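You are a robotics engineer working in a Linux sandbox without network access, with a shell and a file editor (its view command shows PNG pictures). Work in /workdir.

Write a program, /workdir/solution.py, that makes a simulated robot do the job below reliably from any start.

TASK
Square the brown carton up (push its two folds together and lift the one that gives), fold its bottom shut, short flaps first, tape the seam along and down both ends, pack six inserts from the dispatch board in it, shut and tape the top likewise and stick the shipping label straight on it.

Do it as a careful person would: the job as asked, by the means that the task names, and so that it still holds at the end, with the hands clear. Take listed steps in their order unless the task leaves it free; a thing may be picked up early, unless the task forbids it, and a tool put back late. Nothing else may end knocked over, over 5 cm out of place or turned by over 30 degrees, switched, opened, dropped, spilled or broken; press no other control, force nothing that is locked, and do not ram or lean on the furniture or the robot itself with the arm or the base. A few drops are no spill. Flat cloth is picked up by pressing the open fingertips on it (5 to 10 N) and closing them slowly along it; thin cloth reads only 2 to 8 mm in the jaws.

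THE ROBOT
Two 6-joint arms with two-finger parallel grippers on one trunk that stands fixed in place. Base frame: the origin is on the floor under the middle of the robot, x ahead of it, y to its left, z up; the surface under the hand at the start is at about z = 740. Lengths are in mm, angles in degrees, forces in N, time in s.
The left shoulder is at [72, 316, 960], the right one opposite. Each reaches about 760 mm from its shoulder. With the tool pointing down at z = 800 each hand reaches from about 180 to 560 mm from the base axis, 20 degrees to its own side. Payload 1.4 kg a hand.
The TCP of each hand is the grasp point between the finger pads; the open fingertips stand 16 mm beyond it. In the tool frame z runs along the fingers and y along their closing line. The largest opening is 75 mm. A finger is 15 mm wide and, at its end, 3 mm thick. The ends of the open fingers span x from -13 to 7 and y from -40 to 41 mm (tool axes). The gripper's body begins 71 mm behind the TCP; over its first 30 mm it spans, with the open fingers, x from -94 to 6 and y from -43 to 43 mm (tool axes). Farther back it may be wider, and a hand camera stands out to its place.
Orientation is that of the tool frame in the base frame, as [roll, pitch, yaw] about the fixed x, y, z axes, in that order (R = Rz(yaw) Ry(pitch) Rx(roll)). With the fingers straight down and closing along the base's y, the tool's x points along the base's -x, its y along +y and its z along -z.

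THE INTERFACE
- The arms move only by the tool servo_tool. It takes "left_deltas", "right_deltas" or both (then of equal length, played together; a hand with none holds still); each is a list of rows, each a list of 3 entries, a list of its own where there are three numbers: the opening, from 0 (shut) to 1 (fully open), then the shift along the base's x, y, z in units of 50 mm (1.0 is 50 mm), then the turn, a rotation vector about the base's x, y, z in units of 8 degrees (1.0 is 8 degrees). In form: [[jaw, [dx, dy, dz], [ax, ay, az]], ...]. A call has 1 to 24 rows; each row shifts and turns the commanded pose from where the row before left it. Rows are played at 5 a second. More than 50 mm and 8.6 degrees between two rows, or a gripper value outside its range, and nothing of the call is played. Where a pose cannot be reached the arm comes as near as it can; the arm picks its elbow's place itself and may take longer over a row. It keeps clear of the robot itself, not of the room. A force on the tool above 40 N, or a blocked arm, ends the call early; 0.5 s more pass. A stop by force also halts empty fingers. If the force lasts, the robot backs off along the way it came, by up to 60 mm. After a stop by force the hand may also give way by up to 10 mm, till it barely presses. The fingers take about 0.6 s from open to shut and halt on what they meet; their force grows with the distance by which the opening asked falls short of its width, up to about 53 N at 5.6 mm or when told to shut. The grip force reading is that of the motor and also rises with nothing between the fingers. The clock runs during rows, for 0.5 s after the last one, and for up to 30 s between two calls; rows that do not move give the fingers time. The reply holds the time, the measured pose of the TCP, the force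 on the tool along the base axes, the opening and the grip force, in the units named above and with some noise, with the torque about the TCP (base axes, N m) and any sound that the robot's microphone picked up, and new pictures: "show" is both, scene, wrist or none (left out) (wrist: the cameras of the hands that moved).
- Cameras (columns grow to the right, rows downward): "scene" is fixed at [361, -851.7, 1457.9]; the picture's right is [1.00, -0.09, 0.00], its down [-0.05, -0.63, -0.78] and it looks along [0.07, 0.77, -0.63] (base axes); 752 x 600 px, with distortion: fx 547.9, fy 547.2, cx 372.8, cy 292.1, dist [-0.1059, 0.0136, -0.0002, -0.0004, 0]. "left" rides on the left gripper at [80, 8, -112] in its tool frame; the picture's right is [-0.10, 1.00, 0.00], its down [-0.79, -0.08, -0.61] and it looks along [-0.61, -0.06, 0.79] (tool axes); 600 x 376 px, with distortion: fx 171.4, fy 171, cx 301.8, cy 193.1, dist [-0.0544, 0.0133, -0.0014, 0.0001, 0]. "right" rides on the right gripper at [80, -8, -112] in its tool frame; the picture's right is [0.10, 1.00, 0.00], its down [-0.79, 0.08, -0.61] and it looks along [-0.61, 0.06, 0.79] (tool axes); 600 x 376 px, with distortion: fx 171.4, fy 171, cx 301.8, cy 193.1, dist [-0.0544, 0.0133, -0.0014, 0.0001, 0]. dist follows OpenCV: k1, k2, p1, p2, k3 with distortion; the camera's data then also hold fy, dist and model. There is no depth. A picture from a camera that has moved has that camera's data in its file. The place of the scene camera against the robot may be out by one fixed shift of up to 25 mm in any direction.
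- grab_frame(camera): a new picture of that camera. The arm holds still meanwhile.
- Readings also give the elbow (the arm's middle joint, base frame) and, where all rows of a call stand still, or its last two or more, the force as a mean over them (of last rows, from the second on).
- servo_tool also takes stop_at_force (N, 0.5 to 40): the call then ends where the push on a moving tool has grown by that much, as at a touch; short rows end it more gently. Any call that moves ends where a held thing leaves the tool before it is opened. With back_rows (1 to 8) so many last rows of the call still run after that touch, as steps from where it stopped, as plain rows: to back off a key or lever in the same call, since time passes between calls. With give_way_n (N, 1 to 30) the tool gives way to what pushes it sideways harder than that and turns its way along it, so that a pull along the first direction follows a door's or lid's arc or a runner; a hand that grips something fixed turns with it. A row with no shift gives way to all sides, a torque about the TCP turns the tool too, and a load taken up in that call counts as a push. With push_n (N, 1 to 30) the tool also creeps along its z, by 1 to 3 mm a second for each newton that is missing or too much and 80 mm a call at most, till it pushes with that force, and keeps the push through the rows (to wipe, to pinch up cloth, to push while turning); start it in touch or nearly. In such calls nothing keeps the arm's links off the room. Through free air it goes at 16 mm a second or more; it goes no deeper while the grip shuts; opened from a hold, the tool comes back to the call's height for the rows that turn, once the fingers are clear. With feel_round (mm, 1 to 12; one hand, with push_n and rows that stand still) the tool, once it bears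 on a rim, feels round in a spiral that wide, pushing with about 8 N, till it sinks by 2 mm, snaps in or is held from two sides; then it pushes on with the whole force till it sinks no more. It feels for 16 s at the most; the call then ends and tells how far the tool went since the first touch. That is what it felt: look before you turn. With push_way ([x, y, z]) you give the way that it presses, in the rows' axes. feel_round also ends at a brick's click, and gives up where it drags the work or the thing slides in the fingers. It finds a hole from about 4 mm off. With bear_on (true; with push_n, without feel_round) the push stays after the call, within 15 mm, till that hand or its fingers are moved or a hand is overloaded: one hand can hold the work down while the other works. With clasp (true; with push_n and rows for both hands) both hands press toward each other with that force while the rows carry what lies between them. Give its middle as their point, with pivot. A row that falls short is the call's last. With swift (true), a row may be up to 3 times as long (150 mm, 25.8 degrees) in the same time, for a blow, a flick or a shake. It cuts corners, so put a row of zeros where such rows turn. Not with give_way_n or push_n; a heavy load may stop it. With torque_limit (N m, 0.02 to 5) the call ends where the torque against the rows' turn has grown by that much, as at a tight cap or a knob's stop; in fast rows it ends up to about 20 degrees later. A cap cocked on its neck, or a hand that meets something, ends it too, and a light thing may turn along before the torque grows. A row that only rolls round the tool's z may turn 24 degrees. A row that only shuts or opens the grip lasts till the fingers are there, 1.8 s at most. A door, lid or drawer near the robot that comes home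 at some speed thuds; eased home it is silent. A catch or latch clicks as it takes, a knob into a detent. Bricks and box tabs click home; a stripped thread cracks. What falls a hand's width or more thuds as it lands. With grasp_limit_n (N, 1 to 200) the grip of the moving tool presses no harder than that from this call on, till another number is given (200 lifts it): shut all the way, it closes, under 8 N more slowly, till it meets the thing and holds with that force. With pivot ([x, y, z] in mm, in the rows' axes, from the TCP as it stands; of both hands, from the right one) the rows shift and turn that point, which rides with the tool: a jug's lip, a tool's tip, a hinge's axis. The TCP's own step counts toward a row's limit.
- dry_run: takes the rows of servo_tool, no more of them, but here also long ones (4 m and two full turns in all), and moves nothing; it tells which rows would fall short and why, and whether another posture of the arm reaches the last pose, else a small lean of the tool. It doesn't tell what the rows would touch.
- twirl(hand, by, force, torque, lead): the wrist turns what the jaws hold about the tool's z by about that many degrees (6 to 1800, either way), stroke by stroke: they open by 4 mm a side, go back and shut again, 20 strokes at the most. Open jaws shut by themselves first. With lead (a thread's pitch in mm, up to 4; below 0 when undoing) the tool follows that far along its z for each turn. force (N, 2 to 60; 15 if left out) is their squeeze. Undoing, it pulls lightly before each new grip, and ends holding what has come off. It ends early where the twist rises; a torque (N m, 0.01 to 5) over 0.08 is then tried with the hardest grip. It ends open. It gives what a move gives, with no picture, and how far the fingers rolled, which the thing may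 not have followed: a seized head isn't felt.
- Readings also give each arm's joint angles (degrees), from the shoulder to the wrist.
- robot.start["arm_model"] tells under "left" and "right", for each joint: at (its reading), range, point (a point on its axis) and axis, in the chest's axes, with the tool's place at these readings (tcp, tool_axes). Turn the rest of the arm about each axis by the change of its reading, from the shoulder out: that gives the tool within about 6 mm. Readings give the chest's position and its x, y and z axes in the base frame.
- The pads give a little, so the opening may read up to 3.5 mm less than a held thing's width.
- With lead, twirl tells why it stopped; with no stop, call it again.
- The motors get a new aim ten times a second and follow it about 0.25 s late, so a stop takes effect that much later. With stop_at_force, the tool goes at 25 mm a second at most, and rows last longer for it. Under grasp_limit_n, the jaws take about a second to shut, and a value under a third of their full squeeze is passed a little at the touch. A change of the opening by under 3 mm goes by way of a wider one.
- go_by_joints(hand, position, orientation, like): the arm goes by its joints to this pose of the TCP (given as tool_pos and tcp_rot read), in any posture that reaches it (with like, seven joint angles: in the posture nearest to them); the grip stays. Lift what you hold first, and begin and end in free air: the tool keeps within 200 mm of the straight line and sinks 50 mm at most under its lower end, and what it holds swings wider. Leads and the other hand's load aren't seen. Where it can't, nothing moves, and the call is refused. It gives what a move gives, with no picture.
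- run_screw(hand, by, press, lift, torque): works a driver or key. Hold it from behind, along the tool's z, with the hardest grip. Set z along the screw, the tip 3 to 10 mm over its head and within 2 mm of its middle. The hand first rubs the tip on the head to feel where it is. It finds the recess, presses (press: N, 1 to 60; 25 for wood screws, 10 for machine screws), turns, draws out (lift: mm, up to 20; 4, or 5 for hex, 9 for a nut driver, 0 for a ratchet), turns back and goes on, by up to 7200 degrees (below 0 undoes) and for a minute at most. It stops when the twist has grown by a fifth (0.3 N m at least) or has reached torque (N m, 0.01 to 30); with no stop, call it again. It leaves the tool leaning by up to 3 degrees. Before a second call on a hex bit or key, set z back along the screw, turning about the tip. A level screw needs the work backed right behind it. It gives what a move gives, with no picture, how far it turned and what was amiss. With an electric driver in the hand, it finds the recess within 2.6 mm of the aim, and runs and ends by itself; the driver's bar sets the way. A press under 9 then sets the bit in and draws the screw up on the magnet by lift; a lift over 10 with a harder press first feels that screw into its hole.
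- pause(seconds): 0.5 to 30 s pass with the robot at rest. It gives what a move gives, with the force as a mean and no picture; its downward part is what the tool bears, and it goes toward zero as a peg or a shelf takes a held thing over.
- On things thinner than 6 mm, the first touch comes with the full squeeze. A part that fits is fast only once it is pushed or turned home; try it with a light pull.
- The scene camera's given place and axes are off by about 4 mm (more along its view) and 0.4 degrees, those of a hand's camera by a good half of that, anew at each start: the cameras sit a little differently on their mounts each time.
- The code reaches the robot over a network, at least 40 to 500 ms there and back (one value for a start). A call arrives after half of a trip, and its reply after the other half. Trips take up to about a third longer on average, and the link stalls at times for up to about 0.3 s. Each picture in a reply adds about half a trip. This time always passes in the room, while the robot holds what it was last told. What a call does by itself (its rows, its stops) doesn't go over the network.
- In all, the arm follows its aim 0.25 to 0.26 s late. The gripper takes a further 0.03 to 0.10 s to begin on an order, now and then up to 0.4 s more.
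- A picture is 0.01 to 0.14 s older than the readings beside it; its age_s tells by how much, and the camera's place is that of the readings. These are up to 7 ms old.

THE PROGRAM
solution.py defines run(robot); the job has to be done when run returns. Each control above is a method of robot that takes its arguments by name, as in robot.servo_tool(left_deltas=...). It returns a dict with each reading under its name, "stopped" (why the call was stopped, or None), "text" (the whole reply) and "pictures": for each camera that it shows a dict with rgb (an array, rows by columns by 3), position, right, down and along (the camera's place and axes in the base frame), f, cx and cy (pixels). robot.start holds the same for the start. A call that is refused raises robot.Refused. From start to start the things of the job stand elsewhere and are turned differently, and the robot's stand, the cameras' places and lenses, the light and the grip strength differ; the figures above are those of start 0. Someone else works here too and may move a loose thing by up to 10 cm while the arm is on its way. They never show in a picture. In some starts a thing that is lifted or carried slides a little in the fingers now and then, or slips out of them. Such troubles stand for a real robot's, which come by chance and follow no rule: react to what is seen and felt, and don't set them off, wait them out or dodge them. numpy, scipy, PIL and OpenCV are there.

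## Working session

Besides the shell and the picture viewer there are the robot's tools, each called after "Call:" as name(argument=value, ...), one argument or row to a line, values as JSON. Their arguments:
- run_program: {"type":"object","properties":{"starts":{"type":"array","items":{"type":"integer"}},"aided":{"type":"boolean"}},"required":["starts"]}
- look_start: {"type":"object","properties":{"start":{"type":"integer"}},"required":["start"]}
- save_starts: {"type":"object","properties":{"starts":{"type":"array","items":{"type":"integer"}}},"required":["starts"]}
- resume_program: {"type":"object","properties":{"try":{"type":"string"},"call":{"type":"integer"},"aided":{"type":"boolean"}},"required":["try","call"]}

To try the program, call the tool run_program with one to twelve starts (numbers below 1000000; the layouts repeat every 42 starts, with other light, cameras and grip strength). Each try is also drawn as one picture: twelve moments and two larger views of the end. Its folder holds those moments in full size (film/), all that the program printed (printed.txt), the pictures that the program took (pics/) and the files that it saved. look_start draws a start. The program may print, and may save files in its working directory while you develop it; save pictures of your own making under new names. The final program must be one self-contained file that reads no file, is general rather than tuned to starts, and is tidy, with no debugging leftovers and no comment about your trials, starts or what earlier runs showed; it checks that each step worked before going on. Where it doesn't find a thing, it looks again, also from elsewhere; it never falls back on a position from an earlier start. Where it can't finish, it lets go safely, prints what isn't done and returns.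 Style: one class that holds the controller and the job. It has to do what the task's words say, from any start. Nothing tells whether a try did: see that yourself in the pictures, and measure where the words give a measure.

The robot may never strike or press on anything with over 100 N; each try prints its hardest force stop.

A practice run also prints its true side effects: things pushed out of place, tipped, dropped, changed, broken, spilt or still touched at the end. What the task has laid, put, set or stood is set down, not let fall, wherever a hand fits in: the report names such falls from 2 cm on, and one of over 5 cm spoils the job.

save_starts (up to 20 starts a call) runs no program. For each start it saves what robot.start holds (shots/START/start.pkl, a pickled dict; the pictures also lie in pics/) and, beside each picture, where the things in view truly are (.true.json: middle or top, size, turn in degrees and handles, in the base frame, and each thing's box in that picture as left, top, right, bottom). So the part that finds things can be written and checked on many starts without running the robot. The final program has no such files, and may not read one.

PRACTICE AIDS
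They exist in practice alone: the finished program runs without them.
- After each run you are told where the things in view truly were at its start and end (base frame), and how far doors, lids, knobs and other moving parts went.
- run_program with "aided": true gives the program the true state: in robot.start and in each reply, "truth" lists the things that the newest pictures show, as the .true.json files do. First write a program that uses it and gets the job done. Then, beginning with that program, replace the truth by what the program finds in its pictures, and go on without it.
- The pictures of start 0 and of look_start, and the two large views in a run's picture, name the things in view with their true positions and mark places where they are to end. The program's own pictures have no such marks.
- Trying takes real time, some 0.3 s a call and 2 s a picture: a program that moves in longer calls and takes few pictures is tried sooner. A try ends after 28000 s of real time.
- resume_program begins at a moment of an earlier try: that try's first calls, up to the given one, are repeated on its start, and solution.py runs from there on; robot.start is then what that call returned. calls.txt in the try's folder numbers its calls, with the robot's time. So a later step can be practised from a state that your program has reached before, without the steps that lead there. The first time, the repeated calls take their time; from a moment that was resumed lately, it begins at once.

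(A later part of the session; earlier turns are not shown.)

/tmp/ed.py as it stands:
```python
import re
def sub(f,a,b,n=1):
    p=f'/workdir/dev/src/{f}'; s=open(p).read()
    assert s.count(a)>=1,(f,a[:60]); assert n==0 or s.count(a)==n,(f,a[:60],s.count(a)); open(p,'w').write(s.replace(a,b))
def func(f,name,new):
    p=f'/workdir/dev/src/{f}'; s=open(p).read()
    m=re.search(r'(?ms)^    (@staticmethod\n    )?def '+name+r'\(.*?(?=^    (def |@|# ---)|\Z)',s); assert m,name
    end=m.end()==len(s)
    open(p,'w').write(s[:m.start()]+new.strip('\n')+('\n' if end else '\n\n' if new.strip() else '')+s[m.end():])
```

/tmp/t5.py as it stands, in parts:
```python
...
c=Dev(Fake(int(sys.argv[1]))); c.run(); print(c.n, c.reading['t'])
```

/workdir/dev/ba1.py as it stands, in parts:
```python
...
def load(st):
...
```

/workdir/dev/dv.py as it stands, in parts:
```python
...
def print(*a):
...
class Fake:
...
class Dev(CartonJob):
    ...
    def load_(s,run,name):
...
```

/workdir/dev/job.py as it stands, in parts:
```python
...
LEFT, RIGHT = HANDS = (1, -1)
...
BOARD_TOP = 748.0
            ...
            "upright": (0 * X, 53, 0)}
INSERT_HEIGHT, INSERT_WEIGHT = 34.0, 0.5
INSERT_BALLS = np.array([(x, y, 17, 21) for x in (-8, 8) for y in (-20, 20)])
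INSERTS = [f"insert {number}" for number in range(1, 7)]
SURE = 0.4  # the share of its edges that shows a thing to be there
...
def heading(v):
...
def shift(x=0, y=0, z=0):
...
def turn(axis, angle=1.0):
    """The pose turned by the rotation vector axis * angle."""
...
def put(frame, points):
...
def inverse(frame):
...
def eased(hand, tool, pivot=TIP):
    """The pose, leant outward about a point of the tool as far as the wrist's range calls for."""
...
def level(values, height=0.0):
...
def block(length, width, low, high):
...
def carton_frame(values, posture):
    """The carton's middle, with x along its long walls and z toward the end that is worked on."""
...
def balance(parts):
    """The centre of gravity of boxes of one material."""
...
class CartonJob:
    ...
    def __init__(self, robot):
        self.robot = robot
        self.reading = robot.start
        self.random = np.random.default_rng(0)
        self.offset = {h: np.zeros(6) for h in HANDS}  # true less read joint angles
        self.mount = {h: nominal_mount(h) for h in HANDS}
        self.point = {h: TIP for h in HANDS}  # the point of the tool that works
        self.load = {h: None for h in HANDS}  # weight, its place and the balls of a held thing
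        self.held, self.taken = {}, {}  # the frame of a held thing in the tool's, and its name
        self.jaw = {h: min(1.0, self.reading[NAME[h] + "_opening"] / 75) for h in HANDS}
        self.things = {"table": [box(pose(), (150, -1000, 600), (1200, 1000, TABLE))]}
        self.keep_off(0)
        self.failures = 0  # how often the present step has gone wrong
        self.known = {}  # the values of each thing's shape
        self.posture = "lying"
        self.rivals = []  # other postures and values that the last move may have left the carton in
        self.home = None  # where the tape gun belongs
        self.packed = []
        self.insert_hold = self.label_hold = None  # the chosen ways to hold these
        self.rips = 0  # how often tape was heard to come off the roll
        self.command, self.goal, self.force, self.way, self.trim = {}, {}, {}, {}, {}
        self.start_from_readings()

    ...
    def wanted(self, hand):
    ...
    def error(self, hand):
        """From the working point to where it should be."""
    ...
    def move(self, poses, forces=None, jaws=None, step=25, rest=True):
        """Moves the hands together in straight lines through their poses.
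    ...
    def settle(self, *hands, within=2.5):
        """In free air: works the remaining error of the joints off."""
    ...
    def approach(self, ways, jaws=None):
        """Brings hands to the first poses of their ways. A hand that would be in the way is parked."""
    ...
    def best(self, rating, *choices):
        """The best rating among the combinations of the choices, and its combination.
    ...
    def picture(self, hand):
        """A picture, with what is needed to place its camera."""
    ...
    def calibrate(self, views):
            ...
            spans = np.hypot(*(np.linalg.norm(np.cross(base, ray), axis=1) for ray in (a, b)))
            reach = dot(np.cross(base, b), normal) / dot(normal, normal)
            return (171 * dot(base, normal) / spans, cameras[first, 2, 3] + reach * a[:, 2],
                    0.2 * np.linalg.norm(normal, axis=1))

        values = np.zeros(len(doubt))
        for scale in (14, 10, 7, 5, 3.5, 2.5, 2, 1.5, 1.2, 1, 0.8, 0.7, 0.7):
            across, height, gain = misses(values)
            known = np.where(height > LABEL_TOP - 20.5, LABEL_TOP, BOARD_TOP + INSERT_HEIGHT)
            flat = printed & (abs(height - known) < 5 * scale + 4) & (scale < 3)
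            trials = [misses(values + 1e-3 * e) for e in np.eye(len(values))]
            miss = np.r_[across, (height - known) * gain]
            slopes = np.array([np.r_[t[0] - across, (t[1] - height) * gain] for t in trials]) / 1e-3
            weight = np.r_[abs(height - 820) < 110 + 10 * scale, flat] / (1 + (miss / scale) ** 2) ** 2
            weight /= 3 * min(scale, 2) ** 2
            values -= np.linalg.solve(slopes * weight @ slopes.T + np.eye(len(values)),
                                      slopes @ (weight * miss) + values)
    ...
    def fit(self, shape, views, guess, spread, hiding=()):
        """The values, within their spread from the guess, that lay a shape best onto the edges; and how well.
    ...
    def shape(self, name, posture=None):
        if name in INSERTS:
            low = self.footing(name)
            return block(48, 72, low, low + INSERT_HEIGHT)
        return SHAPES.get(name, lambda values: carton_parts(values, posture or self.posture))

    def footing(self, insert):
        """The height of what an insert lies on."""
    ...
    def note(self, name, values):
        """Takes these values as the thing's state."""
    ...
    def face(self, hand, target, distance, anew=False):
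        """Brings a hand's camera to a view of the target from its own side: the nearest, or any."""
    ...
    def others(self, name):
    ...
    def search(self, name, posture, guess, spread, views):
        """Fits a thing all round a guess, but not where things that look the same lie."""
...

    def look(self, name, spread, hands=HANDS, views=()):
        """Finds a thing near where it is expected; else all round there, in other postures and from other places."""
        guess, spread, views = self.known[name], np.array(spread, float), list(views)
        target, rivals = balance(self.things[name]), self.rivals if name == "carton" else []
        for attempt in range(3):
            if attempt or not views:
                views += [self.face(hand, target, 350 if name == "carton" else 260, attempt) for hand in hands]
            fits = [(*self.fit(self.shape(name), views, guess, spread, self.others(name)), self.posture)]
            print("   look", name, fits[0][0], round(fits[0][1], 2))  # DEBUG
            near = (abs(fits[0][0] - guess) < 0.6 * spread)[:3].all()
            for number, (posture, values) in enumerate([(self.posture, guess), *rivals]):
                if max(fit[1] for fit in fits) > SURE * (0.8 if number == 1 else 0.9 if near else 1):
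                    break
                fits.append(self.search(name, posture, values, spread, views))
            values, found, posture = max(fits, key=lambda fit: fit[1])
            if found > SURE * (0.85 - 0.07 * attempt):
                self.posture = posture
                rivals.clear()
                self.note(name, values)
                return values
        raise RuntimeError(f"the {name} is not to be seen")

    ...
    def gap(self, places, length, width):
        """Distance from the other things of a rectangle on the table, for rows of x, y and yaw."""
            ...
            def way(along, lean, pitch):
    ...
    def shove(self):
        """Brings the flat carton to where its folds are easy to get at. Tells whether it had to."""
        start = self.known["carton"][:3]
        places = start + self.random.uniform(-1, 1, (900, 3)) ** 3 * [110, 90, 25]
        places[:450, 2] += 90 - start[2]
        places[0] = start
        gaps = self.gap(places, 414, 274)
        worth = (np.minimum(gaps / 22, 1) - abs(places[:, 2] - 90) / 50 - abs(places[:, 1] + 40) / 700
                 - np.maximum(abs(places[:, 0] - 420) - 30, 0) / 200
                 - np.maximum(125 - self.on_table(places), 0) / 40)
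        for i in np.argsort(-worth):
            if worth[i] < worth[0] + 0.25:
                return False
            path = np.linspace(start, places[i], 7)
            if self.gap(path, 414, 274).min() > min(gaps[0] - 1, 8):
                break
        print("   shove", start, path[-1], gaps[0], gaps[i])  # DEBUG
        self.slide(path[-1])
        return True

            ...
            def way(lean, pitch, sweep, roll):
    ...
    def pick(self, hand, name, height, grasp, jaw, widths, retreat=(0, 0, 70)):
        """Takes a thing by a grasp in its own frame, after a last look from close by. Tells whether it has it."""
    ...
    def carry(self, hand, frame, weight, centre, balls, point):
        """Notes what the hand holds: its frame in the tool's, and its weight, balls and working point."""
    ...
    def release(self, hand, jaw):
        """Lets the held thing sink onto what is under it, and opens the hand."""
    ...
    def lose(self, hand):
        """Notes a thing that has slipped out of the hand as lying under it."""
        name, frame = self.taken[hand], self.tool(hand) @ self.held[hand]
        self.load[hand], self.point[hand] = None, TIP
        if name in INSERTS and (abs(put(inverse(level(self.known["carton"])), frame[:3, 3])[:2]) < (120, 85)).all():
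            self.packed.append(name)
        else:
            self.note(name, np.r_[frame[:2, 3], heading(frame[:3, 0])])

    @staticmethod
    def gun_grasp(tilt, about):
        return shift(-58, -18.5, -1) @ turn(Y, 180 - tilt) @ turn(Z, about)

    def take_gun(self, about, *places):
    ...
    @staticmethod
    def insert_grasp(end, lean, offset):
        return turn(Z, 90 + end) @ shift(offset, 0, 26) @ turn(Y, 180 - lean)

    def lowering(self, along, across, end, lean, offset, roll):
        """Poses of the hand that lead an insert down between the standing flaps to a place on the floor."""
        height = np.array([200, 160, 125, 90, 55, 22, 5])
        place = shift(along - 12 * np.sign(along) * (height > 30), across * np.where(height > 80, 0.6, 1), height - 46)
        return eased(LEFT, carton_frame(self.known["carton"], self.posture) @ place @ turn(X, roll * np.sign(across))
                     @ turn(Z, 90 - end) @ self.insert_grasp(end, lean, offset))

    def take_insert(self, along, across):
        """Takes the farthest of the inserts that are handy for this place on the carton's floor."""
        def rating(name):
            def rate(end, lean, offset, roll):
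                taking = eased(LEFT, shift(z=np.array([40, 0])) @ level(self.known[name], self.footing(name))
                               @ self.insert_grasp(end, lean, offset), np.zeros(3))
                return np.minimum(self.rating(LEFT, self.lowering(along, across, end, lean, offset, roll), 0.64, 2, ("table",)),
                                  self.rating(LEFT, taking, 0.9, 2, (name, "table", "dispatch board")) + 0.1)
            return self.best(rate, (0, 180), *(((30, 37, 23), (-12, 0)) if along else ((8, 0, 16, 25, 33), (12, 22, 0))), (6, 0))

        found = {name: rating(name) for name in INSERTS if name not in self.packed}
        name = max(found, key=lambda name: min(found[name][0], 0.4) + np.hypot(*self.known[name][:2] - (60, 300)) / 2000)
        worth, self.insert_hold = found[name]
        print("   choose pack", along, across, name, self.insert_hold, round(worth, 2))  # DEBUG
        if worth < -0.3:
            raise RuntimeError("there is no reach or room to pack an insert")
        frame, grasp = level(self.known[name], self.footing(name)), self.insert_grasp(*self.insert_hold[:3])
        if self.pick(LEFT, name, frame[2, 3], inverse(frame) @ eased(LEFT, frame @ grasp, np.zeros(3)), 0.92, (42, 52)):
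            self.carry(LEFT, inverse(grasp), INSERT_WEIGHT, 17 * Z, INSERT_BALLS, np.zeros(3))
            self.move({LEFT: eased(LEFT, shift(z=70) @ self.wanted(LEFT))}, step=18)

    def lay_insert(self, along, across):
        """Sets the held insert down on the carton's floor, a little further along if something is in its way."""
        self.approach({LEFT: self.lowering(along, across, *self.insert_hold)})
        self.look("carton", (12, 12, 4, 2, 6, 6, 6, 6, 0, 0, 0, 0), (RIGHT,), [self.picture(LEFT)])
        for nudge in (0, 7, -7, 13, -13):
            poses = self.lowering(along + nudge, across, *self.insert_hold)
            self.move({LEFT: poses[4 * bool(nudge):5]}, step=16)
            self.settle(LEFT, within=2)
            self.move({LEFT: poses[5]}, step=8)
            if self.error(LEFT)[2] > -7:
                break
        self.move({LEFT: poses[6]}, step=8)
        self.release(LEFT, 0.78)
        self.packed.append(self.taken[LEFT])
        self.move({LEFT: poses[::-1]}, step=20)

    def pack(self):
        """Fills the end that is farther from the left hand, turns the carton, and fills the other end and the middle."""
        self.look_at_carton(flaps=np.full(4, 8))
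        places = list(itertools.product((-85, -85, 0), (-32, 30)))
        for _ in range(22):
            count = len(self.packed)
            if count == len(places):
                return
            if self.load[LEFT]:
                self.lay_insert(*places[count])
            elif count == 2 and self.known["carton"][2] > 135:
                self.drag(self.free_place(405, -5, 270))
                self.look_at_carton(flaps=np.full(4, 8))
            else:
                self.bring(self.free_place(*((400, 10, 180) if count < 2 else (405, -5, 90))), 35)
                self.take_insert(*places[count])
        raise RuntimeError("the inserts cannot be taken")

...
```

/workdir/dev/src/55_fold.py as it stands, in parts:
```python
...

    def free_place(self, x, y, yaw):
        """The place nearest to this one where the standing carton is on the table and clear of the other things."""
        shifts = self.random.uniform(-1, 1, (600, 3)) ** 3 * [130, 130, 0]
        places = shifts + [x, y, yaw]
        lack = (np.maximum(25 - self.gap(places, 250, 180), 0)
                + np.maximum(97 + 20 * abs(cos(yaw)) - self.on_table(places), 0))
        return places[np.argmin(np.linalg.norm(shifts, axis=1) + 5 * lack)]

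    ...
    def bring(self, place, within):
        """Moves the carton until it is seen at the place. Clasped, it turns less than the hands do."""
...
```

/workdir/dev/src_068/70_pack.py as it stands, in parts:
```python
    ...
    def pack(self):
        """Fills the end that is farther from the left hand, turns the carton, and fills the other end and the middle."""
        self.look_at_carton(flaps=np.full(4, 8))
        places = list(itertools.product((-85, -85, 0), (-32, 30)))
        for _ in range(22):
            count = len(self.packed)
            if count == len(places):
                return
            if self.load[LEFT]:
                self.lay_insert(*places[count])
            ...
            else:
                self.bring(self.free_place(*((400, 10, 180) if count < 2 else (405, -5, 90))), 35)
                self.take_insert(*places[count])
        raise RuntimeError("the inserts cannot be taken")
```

```bash
cd /workdir; cat > /tmp/e4.py <<'EOF'
import sys; sys.path.insert(0,'/tmp')
from ed import *
sub('50_square.py','''        worth = (np.minimum(gaps / 22, 1) - abs(places[:, 2] - 90) / 50 - abs(places[:, 1] + 40) / 700
''','''        worth = (np.minimum(gaps + 10, self.gap(places, 414, 70)).clip(None, 22) / 22
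                 - abs(places[:, 2] - 90) / 50 - abs(places[:, 1] + 40) / 700
''')
sub('50_square.py','min(gaps[0] - 1, 8)','min(gaps[0] - 1, 4)')
# inserts
sub('00_head.py','''INSERT_HEIGHT, INSERT_WEIGHT = 34.0, 0.5
INSERT_BALLS = np.array([(x, y, 17, 21) for x in (-8, 8) for y in (-20, 20)])
''','''# An insert's width, length and height as it lies on its board, and as it may stand after a fall.
INSERT_SIZES, INSERT_WEIGHT = ((48, 72, 34), (48, 34, 72), (34, 72, 48)), 0.5
''')
sub('30_cam.py','BOARD_TOP + INSERT_HEIGHT','BOARD_TOP + INSERT_SIZES[0][2]')
sub('20_arm.py','''        self.packed = []
''','''        self.size = dict.fromkeys(INSERTS, INSERT_SIZES[0])
        self.packed, self.fallen = [], []  # inserts in the carton, and those that slipped and were not seen since
''')
sub('40_fit.py','''            low = self.footing(name)
            return block(48, 72, low, low + INSERT_HEIGHT)''','''            low, (width, length, height) = self.footing(name), posture or self.size[name]
            return block(width, length, low, low + height)''')
sub('58_pick.py','''        if name in INSERTS and (abs(put(inverse(level(self.known["carton"])), frame[:3, 3])[:2]) < (120, 85)).all():
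            self.packed.append(name)
        else:
            self.note(name, np.r_[frame[:2, 3], heading(frame[:3, 0])])''','''        self.note(name, np.r_[frame[:2, 3], heading(frame[:3, 0])])
        if name in INSERTS and (abs(put(inverse(level(self.known["carton"])), frame[:3, 3])[:2]) < (120, 85)).all():
            del self.things[name]
            self.packed.append(name)
        elif name in INSERTS:
            self.fallen.append(name)''')
sub('40_fit.py','''    def look(self, name''','''    def find_fallen(self, name):
        """Finds an insert that has slipped out of the hand, on whichever side it has landed."""
        views = []
        for _ in range(3):
            views += [self.face(LEFT, balance(self.things[name]), 280, True) for _ in range(2)]
            values, found, size = max((self.search(name, size, self.known[name], np.array([15, 15, 6]), views)
                                       for size in INSERT_SIZES), key=lambda fit: fit[1])
            if found > 1.1 * SURE:
                break
        self.size[name] = size
        self.note(name, values)

    def look(self, name''')
sub('40_fit.py','''self.others(name)), self.posture)]''','''self.others(name)), None)]''')
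sub('40_fit.py','''enumerate([(self.posture, guess), *rivals])''','''enumerate([(None, guess), *rivals])''')
sub('40_fit.py','''                self.posture = posture
                rivals.clear()''','''                self.posture = posture or self.posture
                rivals.clear()''')
func('70_pack.py','insert_grasp','''    def insert_grasp(self, name, end, lean, offset):
        _, length, height = self.size[name]
        return turn(Z, 90 + end) @ shift(offset * (length > 40), 0, height - 8) @ turn(Y, 180 - lean)
''')
func('70_pack.py','lowering','''    def lowering(self, name, along, across, end, lean, offset, roll):
        """Poses of the hand that lead an insert down between the standing flaps to a place on the floor."""
        height, inset = np.array([[200, 160, 125, 90, 55, 22, 5], [30, 30, 26, 20, 12, 0, 0]])
        place = shift(along - inset * np.sign(along), across * np.where(height > 80, 0.6, 1), height - 46)
        return eased(LEFT, carton_frame(self.known["carton"], self.posture) @ place @ turn(X, roll * np.sign(across))
                     @ turn(Z, 90 - end) @ self.insert_grasp(name, end, lean, offset))
''')
func('70_pack.py','take_insert','''    def take_insert(self, along, across):
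        """Takes the farthest of the inserts that are handy for this place on the carton's floor."""
        def rating(name):
            def rate(end, lean, offset, roll):
                taking = eased(LEFT, shift(z=np.array([40, 0])) @ level(self.known[name], self.footing(name))
                               @ self.insert_grasp(name, end, lean, offset), np.zeros(3))
                return np.minimum(
                    self.rating(LEFT, self.lowering(name, along, across, end, lean, offset, roll), 0.64, 2, ("table",)),
                    self.rating(LEFT, taking, 0.9, 2, (name, "table", "dispatch board")) + 0.1)
            return self.best(rate, (0, 180), *(((30, 37, 23), (-12, 0)) if along else ((8, 0, 16, 25, 33), (12, 22, 0))), (6, 0))

        found = {name: rating(name) for name in INSERTS if name not in self.packed}
        name = max(found, key=lambda name: min(found[name][0], 0.4) + np.hypot(*self.known[name][:2] - (60, 300)) / 2000)
        worth, self.insert_hold = found[name]
        print("   choose pack", along, across, name, self.insert_hold, round(worth, 2))  # DEBUG
        if worth < -0.3 - 0.1 * self.failures:
            raise RuntimeError("there is no reach or room to pack an insert")
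        frame, grasp = level(self.known[name], self.footing(name)), self.insert_grasp(name, *self.insert_hold[:3])
        width, length, height = self.size[name]
        if self.pick(LEFT, name, frame[2, 3], inverse(frame) @ eased(LEFT, frame @ grasp, np.zeros(3)), 0.92, (width - 6, width + 4)):
            balls = [(x * (width / 2 - 16), y * (length / 2 - 16), z, 21) for x in (-1, 1) for y in (-1, 1) for z in {17, height - 17}]
            self.carry(LEFT, inverse(grasp), INSERT_WEIGHT, height / 2 * Z, np.array(balls), np.zeros(3))
            self.move({LEFT: eased(LEFT, shift(z=70) @ self.wanted(LEFT))}, step=18)
''')
func('70_pack.py','lay_insert','''    def lay_insert(self, along, across):
        """Sets the held insert down on the carton's floor, a little further along if something is in its way."""
        name = self.taken[LEFT]
        self.approach({LEFT: self.lowering(name, along, across, *self.insert_hold)})
        self.look("carton", (12, 12, 4, 2, 6, 6, 6, 6, 0, 0, 0, 0), (RIGHT,), [self.picture(LEFT)])
        for row, pose_above in enumerate(self.lowering(name, along, across, *self.insert_hold)[:4]):
            self.move({LEFT: pose_above}, step=16, rest=row == 3)
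            if self.error(LEFT)[2] < -42:
                raise RuntimeError("the insert catches on the carton's rim")
        for nudge in (0, 7, -7, 13, -13):
            poses = self.lowering(name, along + nudge, across, *self.insert_hold)
            self.move({LEFT: poses[4]}, step=16)
            if self.error(LEFT)[2] < -25:
                raise RuntimeError("the insert catches on the carton's rim")
            self.settle(LEFT, within=2)
            self.move({LEFT: poses[5]}, step=8)
            if self.error(LEFT)[2] > -7:
                break
        self.move({LEFT: poses[6]}, step=8)
        print("   laid", self.error(LEFT))  # DEBUG
        self.release(LEFT, 0.78)
        self.packed.append(name)
        self.move({LEFT: poses[::-1]}, step=20)
''')
sub('70_pack.py','''            if self.load[LEFT]:
                self.lay_insert(*places[count])
''','''            if self.fallen:
                self.find_fallen(self.fallen[-1])
                self.fallen.pop()
            elif self.load[LEFT]:
                self.lay_insert(*places[count])
''')
EOF
python3 /tmp/e4.py; bash dev/build; python3 dev/names.py dev/job.py | grep -v local; sed -n '/checkpoint s06/,$p' runs/068_start86/log.txt | grep -v "true" | cut -c1-170 | head -60
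```

```text
unused globals ['run']
undefined attrs set()
unused methods ['__init__', 'run'] unused attrs set()
== checkpoint s06 call 577 t 1054.7 real 1718
   look carton [396.3 -46.8 181.6  91.8   1.8  -0.5   0.4  -1.6  90.   90.   90.   90. ] 0.51
   choose pack -85 -32 insert 4 [180.  37. -12.   6.] 0.54
   look insert 4 [526.9 181.1  22.5] 0.55
   look carton [398.5 -47.  181.5  91.7  -0.5  -1.2  -2.   -2.   90.   90.   90.   90. ] 0.4
   choose pack -85 30 insert 5 [180.  37. -12.   6.] 0.64
   look insert 5 [484.2 272.6  26.6] 0.63
   look carton [404.2 -44.5 182.4  91.2   0.3  -1.2  -1.9  -0.1  90.   90.   90.   90. ] 0.4
   choose drag -1 [  2. -35. -38.   0.] 1.05
   look carton [393.9 -88.3  84.7  91.9   2.9   1.7   0.   -0.1  90.   90.   90.   90. ] 0.51
   choose pack -85 -32 insert 1 [180.  37. -12.   6.] 0.55
   look insert 1 [452.6 145.4  25.9] 0.62
   look carton [390.7 -95.4  85.1  91.9  -3.    1.1  -5.7  -2.5  90.   90.   90.   90. ] 0.34
   look wide carton upright [390.9 -96.1  85.1  90.9  -2.7   0.3  -5.7  -5.1  90.   90.   90.   90. ] 0.35
    [661] lag ('l', [160, 24], array([ 52.,  57.,  57.,  17.,  64., -44.]), array([-1.,  8.,  5., 12.,  7., -2.]), 7)
  [661] ! ['stopped in row 7 (left hand): the arm was blocked; the commanded pose is now the measured one']
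FAIL pack the inserts pack:1747>lay_insert:1730>move:2017>move:462>follow:438 the arm was stopped: stopped in row 7 (left hand): the arm was blocked; the commanded pose i
[661] at t=1219 | l p[ 430.  -238.   840.2] e[0. 0. 0.] F[0. 0. 0.] o48 | r p[ 320.2 -481.6  994. ] e[0. 0. 0.] F[0. 0. 0.] o0
Trying to pack the inserts: the arm was stopped: stopped in row 7 (left hand): the arm was blocked; the commanded pose is now the measured one.
   look carton [ 410.3 -126.1   95.1   91.7    2.     1.6   -2.    -4.7   90.    90.    90.    90. ] 0.44
   look carton [ 409.8 -134.3   95.8   92.7   -2.3    2.1   -7.9   -5.1   90.    90.    90.    90. ] 0.35
   look wide carton upright [ 408.2 -135.4   96.2   91.8   -3.6    0.    -8.1   -5.3   90.    90.    90.    90. ] 0.34
   choose pack -85 30 insert 6 [  0.  30. -12.   6.] 0.32
   look insert 6 [440.7 364.   25.3] 0.63
   look carton [ 421.8 -146.2   99.8   94.7   -5.5    1.9  -10.    -7.4   90.    90.    90.    90. ] 0.32
   look wide carton upright [ 419.3 -146.7  102.7   94.1   -5.3    1.7  -10.1    0.5   90.    90.    90.    90. ] 0.39
    [711] lag ('l', [150, 22], array([ 55.,  64.,  49.,  14.,  72., -22.]), array([ 1.,  6.,  5., 11.,  3., -0.]), 7)
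  [711] ! ['stopped in row 7 (left hand): the arm was blocked (forearm on something outside); the commanded pose is now the measured one']
FAIL pack the inserts pack:1747>lay_insert:1730>move:2017>move:462>follow:438 the arm was stopped: stopped in row 7 (left hand): the arm was blocked (forearm on something
[711] at t=1326 | l p[ 432.  -268.6  824.4] e[0. 0. 0.] F[0. 0. 0.] o48 | r p[ 312.7 -226.1  985. ] e[0. 0. 0.] F[0. 0. 0.] o0
Trying to pack the inserts: the arm was stopped: stopped in row 7 (left hand): the arm was blocked (forearm on something outside); the commanded pose is now the measured 
   look carton [ 420.5 -173.5  107.3   91.8    0.1   -0.6   -5.2    3.4   90.    90.    90.    90. ] 0.42
   look carton [ 419.3 -183.1  107.9   92.5   -2.2   -5.3  -11.     8.4   90.    90.    90.    90. ] 0.37
   look wide carton upright [ 423.3 -182.4  107.5   93.6   -5.7   -2.5   -7.5    7.6   90.    90.    90.    90. ] 0.38
   choose drag 1 [  0.  70.  38. 180.] 1.06
   look carton [ 402.8 -113.    92.3   96.8   -1.     4.3   -6.7    8.9   90.    90.    90.    90. ] 0.37
   look wide carton upright [ 403.1 -122.6   92.2   93.3   -1.5   -1.8   -7.5    2.    90.    90.    90.    90. ] 0.46
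   choose pack 0 -32 insert 2 [ 0.  0. 22.  0.] -0.31
FAIL pack the inserts pack:1753>take_insert:1716 there is no reach or room to pack an insert
[773] at t=1436 | l p[325.7  16.1 982.5] e[5.6 0.1 4.2] F[0. 0. 0.] o0 | r p[ 319.  -214.   979.8] e[ 1.6 -0.  -0. ] F[0. 0. 0.] o0
Trying to pack the inserts: there is no reach or room to pack an insert.
   look carton [ 404.4 -124.    91.7   91.6   -3.4   -2.7   -0.5    2.7   90.    90.    90.    90. ] 0.48
   choose pack 0 -32 insert 2 [ 0.  0. 22.  6.] -0.31
FAIL pack the inserts pack:1753>take_insert:1716 there is no reach or room to pack an insert
[782] at t=1460 | l p[361.4   9.1 975. ] e[7.2 2.7 7.4] F[0. 0. 0.] o0 | r p[ 322.9 -223.4 1004.9] e[-0.6  3.   0.2] F[0. 0. 0.] o0
Trying to pack the inserts: there is no reach or room to pack an insert.
   look carton [ 404.8 -124.6   91.7   92.2   -3.7   -1.6    1.1    3.1   90.    90.    90.    90. ] 0.46
   choose pack 0 -32 insert 2 [ 0.  0. 22.  6.] -0.33
FAIL pack the inserts pack:1753>take_insert:1716 there is no reach or room to pack an insert
[790] at t=1477 | l p[375.   29.8 972.8] e[ 6.2  1.4 10.3] F[0. 0. 0.] o0 | r p[ 332.6 -224.7  996.1] e[-1.5  0.4 -0. ] F[0. 0. 0.] o0
Trying to pack the inserts: there is no reach or room to pack an insert.
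Not done: pack the inserts, fold its top shut, tape the top, put the tape gun back, take the label, stick it on, confirm the label
== checkpoint s07 call 794 t 1487.4 real 2482
   choose take the tape gun [20.  0.] 1.05
   look gun [ 319.3 -500.7 -105.4] 0.58
   look gun [ 401.6 -433.     2.6] 0.6
```

```bash
cd /workdir; cat > /tmp/e5.py <<'EOF'
import sys; sys.path.insert(0,'/tmp')
from ed import *
sub('70_pack.py','''        for row, pose_above in enumerate(self.lowering(name, along, across, *self.insert_hold)[:4]):
            self.move({LEFT: pose_above}, step=16, rest=row == 3)
            if self.error(LEFT)[2] < -42:
                raise RuntimeError("the insert catches on the carton's rim")
        for nudge in (0, 7, -7, 13, -13):
            poses = self.lowering(name, along + nudge, across, *self.insert_hold)
            self.move({LEFT: poses[4]}, step=16)
            if self.error(LEFT)[2] < -25:
                raise RuntimeError("the insert catches on the carton's rim")
''','''        for tool in self.lowering(name, along, across, *self.insert_hold)[:5]:
            self.move({LEFT: tool}, step=16, rest=False)
            print("   lower", self.error(LEFT))  # DEBUG
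            if self.error(LEFT)[2] < -24:
                raise RuntimeError("the insert catches on the carton's rim")
        for nudge in (0, 7, -7, 13, -13):
            poses = self.lowering(name, along + nudge, across, *self.insert_hold)
            self.move({LEFT: poses[4]}, step=16)
''')
sub('55_fold.py','def free_place(self, x, y, yaw):','def free_place(self, x, y, yaw, room=25):')
sub('55_fold.py','np.maximum(25 - self.gap(places, 250, 180), 0)','np.maximum(room - self.gap(places, 250, 180), 0)')
sub('70_pack.py','''                self.bring(self.free_place(*((400, 10, 180) if count < 2 else (405, -5, 90))), 35)
''','''                place = self.free_place(400, 10, 180) if count < 2 else self.free_place(405, -5, 90, 14)
                self.bring(place, 33 - 3 * self.failures)
''')
EOF
python3 /tmp/e5.py; bash dev/build; cat > /tmp/g2.py <<'EOF'
import sys,glob; sys.path.insert(0,'/workdir'); sys.path.insert(0,'/workdir/dev')
from dv import *
run='068_start89'; c=Dev(Fake(0)); c.load_(run,'s06'); c.fake=False
for f in sorted(glob.glob(f'/workdir/runs/{run}/look*.pk')):
    d=pickle.load(open(f,'rb'))
    if d['name'] in INSERTS and len(d['views'])>1:
        print(f[-11:],d['name'],d['guess'],len(d['views']),d['got'])
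        c.things=d['things']; c.known[d['name']]=d['guess']
        for V in (d['views'][1:3],d['views'][-2:]) if len(d['views'])>2 else (d['views'],):
          for size in INSERT_SIZES: t=time.time(); c.search(d['name'],size,d['guess'],np.array([15,15,6]),V)
        print(time.time()-t)
EOF
timeout 400 python3 /tmp/g2.py 2>&1 | head -50; python3 /tmp/t5.py 2 | grep -E "choose pack|Not done|FAIL|^[0-9]"
```

```text
look0573.pk insert 3 [407.1 368.8  30.5] 3 [407.1 368.8  30.5]
   look wide insert 3 (48, 72, 34) [515.4 321.8 119.2] 0.25
   look wide insert 3 (48, 34, 72) [485.4 320.7 108. ] 0.15
   look wide insert 3 (34, 72, 48) [509.9 234.2  -0.2] 0.28
   look wide insert 3 (48, 72, 34) [479.5 282.6   0.3] 0.26
   look wide insert 3 (48, 34, 72) [485.5 320.5 108.1] 0.15
   look wide insert 3 (34, 72, 48) [509.9 234.2  -0.2] 0.28
0.3265223503112793
look0591.pk insert 3 [407.1 368.8  30.5] 3 [407.1 368.8  30.5]
   look wide insert 3 (48, 72, 34) [485.3 351.  120.8] 0.3
   look wide insert 3 (48, 34, 72) [341.  249.1  83.1] 0.21
   look wide insert 3 (34, 72, 48) [498.6 328.3 121.4] 0.28
   look wide insert 3 (48, 72, 34) [485.4 351.1 120.8] 0.3
   look wide insert 3 (48, 34, 72) [341.1 248.9  83.3] 0.21
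   look wide insert 3 (34, 72, 48) [406.9 482.5 119.3] 0.29
0.30875563621520996
look0610.pk insert 3 [407.1 368.8  30.5] 3 [407.1 368.8  30.5]
   look wide insert 3 (48, 72, 34) [481.8 357.7 120.8] 0.31
   look wide insert 3 (48, 34, 72) [341.9 263.3  87.3] 0.22
   look wide insert 3 (34, 72, 48) [493.  339.  120.4] 0.23
   look wide insert 3 (48, 72, 34) [507.1 316.1 121.9] 0.28
   look wide insert 3 (48, 34, 72) [338.5 281.2  85.9] 0.21
   look wide insert 3 (34, 72, 48) [500.3 327.8 122.5] 0.24
0.31564950942993164
look0627.pk insert 3 [407.1 368.8  30.5] 3 [407.1 368.8  30.5]
   look wide insert 3 (48, 72, 34) [479.9 360.2 121.8] 0.33
   look wide insert 3 (48, 34, 72) [419.1 490.   15.4] 0.31
   look wide insert 3 (34, 72, 48) [478.  281.5  -2.6] 0.26
   look wide insert 3 (48, 72, 34) [479.8 360.2 121.7] 0.33
   look wide insert 3 (48, 34, 72) [407.3 377.9 -59. ] 0.26
   look wide insert 3 (34, 72, 48) [478.3 281.7  -2.2] 0.26
0.30939173698425293
   choose pack -85 -32 insert 1 [180.  37. -12.   6.] 0.37
   choose pack -85 30 insert 5 [180.  37. -12.   6.] 0.38
   choose pack -85 -32 insert 2 [180.  23. -12.   6.] 0.41
   choose pack -85 30 insert 3 [180.  37. -12.   6.] 0.38
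   choose pack 0 -32 insert 6 [ 0.  0. 22.  6.] 0.28
   choose pack 0 30 insert 4 [ 0.  0. 22.  6.] 0.07
643 785.2
```

```bash
cd /workdir; cat > /tmp/e6.py <<'EOF'
import sys; sys.path.insert(0,'/tmp')
from ed import *
func('40_fit.py','find_fallen','''    def find_fallen(self, name):
        """Finds an insert that has slipped out of the hand, on whichever side it has landed."""
        guesses = self.known[name] + list(itertools.product((-90, 90), (-90, 90), (0,)))
        for attempt in range(6):
            target = np.r_[(self.known[name] if attempt < 2 else guesses[attempt - 2])[:2], BOARD_TOP]
            views = [self.face(LEFT if target[1] > -100 else RIGHT, target, 320, True) for _ in range(2)]
            values, found, size = max((self.search(name, size, guess, np.array([15, 15, 6]), views)
                                       for size in INSERT_SIZES for guess in guesses), key=lambda fit: fit[1])
            if found > SURE * (1.1 - 0.04 * attempt):
                self.size[name] = size
                return self.note(name, values)
        raise RuntimeError(f"the {name} has slipped and is not to be seen")
''')
EOF
python3 /tmp/e6.py; bash dev/build; cat > /tmp/g2.py <<'EOF'
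import sys,glob; sys.path.insert(0,'/workdir'); sys.path.insert(0,'/workdir/dev')
from dv import *
import dv,io
run='068_start89'; c=Dev(Fake(0)); c.load_(run,'s06'); c.fake=False; dv._f=io.StringIO()
for f in sorted(glob.glob(f'/workdir/runs/{run}/look*.pk')):
    d=pickle.load(open(f,'rb'))
    if d['name'] in INSERTS and len(d['views'])>1:
        c.things=d['things']; c.known[d['name']]=d['guess']; name=d['name']
        guesses = c.known[name] + list(itertools.product((-90, 90), (-90, 90), (0,)))
        for V in (d['views'][1:3],d['views'][:2]):
            t=time.time(); R=sorted((c.search(name,size,g,np.array([15,15,6]),V) for size in INSERT_SIZES for g in guesses),key=lambda r:-r[1])
            builtins.print(f[-11:],[(r[0].round(),round(r[1],2),r[2]) for r in R[:3]],round(time.time()-t))
EOF
timeout 400 python3 /tmp/g2.py 2>&1 | head -50
```

```text
look0573.pk [(array([408., 524.,  23.]), np.float64(0.38), (48, 34, 72)), (array([556., 147.,   1.]), np.float64(0.33), (48, 72, 34)), (array([423., 524., 103.]), np.float64(0.3), (34, 72, 48))] 4
look0573.pk [(array([382., 504.,  31.]), np.float64(0.29), (48, 72, 34)), (array([382., 504.,  31.]), np.float64(0.27), (48, 72, 34)), (array([367., 517., 106.]), np.float64(0.24), (48, 34, 72))] 4
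look0591.pk [(array([409., 524.,  17.]), np.float64(0.48), (48, 34, 72)), (array([410., 525.,  16.]), np.float64(0.48), (48, 34, 72)), (array([455., 364.,  30.]), np.float64(0.33), (34, 72, 48))] 4
look0591.pk [(array([412., 525.,  14.]), np.float64(0.42), (48, 34, 72)), (array([412., 525.,  14.]), np.float64(0.42), (48, 34, 72)), (array([431., 541., 105.]), np.float64(0.3), (48, 72, 34))] 5
look0610.pk [(array([414., 531., 105.]), np.float64(0.36), (48, 72, 34)), (array([414., 530., 105.]), np.float64(0.35), (48, 72, 34)), (array([408., 525.,  15.]), np.float64(0.35), (48, 34, 72))] 5
look0610.pk [(array([205., 341.,  49.]), np.float64(0.29), (48, 34, 72)), (array([205., 340.,  49.]), np.float64(0.29), (48, 34, 72)), (array([379., 503.,  31.]), np.float64(0.27), (48, 72, 34))] 5
look0627.pk [(array([409., 523.,  15.]), np.float64(0.49), (48, 34, 72)), (array([409., 523.,  15.]), np.float64(0.49), (48, 34, 72)), (array([198., 262., -28.]), np.float64(0.36), (48, 34, 72))] 5
look0627.pk [(array([419., 527.,  13.]), np.float64(0.43), (48, 34, 72)), (array([419., 527.,  13.]), np.float64(0.43), (48, 34, 72)), (array([419., 526., 107.]), np.float64(0.32), (34, 72, 48))] 5
```

```bash
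cd /workdir; cat > /tmp/e7.py <<'EOF'
import sys; sys.path.insert(0,'/tmp')
from ed import *
sub('70_pack.py','''        if self.pick(LEFT, name, frame[2, 3], inverse(frame) @ eased(LEFT, frame @ grasp, np.zeros(3)), 0.92, (width - 6, width + 4)):
''','''        self.fallen = name
        taken = self.pick(LEFT, name, frame[2, 3], inverse(frame) @ eased(LEFT, frame @ grasp, np.zeros(3)), 0.92,
                          (width - 6, width + 4))
        self.fallen = None
        if taken:
''')
sub('70_pack.py','''                self.find_fallen(self.fallen[-1])
                self.fallen.pop()
''','''                self.find_fallen(self.fallen)
''')
sub('40_fit.py','''                self.size[name] = size
''','''                self.size[name], self.fallen = size, None
''')
sub('58_pick.py','self.fallen.append(name)','self.fallen = name')
sub('20_arm.py','''        self.packed, self.fallen = [], []  # inserts in the carton, and those that slipped and were not seen since
''','''        self.packed = []
        self.fallen = None  # an insert that may have fallen, and has not been seen since
''')
EOF
python3 /tmp/e7.py; bash dev/build; python3 dev/names.py dev/job.py | grep -v local; time python3 dev/all.py "c.run()" 0.1 41 2 13 15 18 20 24 27 30 33 36 39 2>&1 | cut -c1-400
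```

```text
unused globals ['run']
undefined attrs set()
unused methods ['__init__', 'run'] unused attrs set()
2:  pack 0 30 insert 4 [ 0. 0. 22. 6.] 0.07;  turn a long flap [ 50. 98. 180.] 0.02
{'': 11}
real	2m53.627s
user	5m29.740s
sys	0m8.109s
```

```bash
cd /workdir; bash dev/whole; cp -r dev/src dev/src_069; cat dev/whole; cat dev/sm; wc -l solution.py
```

```text
cd /workdir; bash dev/build
{ echo 'import os; os.environ["OMP_NUM_THREADS"]=os.environ["OPENBLAS_NUM_THREADS"]="1"'; cat dev/job.py; grep -Ev '^(import job|from job import|job.print=|import os;)' dev/dv.py; echo 'cv2.setNumThreads(1)'; echo '@guarded'; echo 'def run(c): c.run()'; } > solution.py
cd /workdir/runs; n=$(ls -d */ | tail -1 | cut -c1-3); for d in ${1:-$n}_start*; do echo "# $d: $(grep -c '^Done' $d/log.txt) done; t=$(grep checkpoint $d/log.txt | awk '{printf "%d ", $7}') real $(grep checkpoint $d/log.txt | tail -1 | awk '{print $9}')"; grep -E '^(FAIL|Not done|[A-Za-z]*Error)|label \[|rips|! .*(thud|stop|force|reach|left the|crack|slid)' $d/log.txt | grep -v "look label" | sed 's/  */ /g' | cut -c1-${2:-190} | uniq | head -${3:-12}; done
2119 solution.py
```

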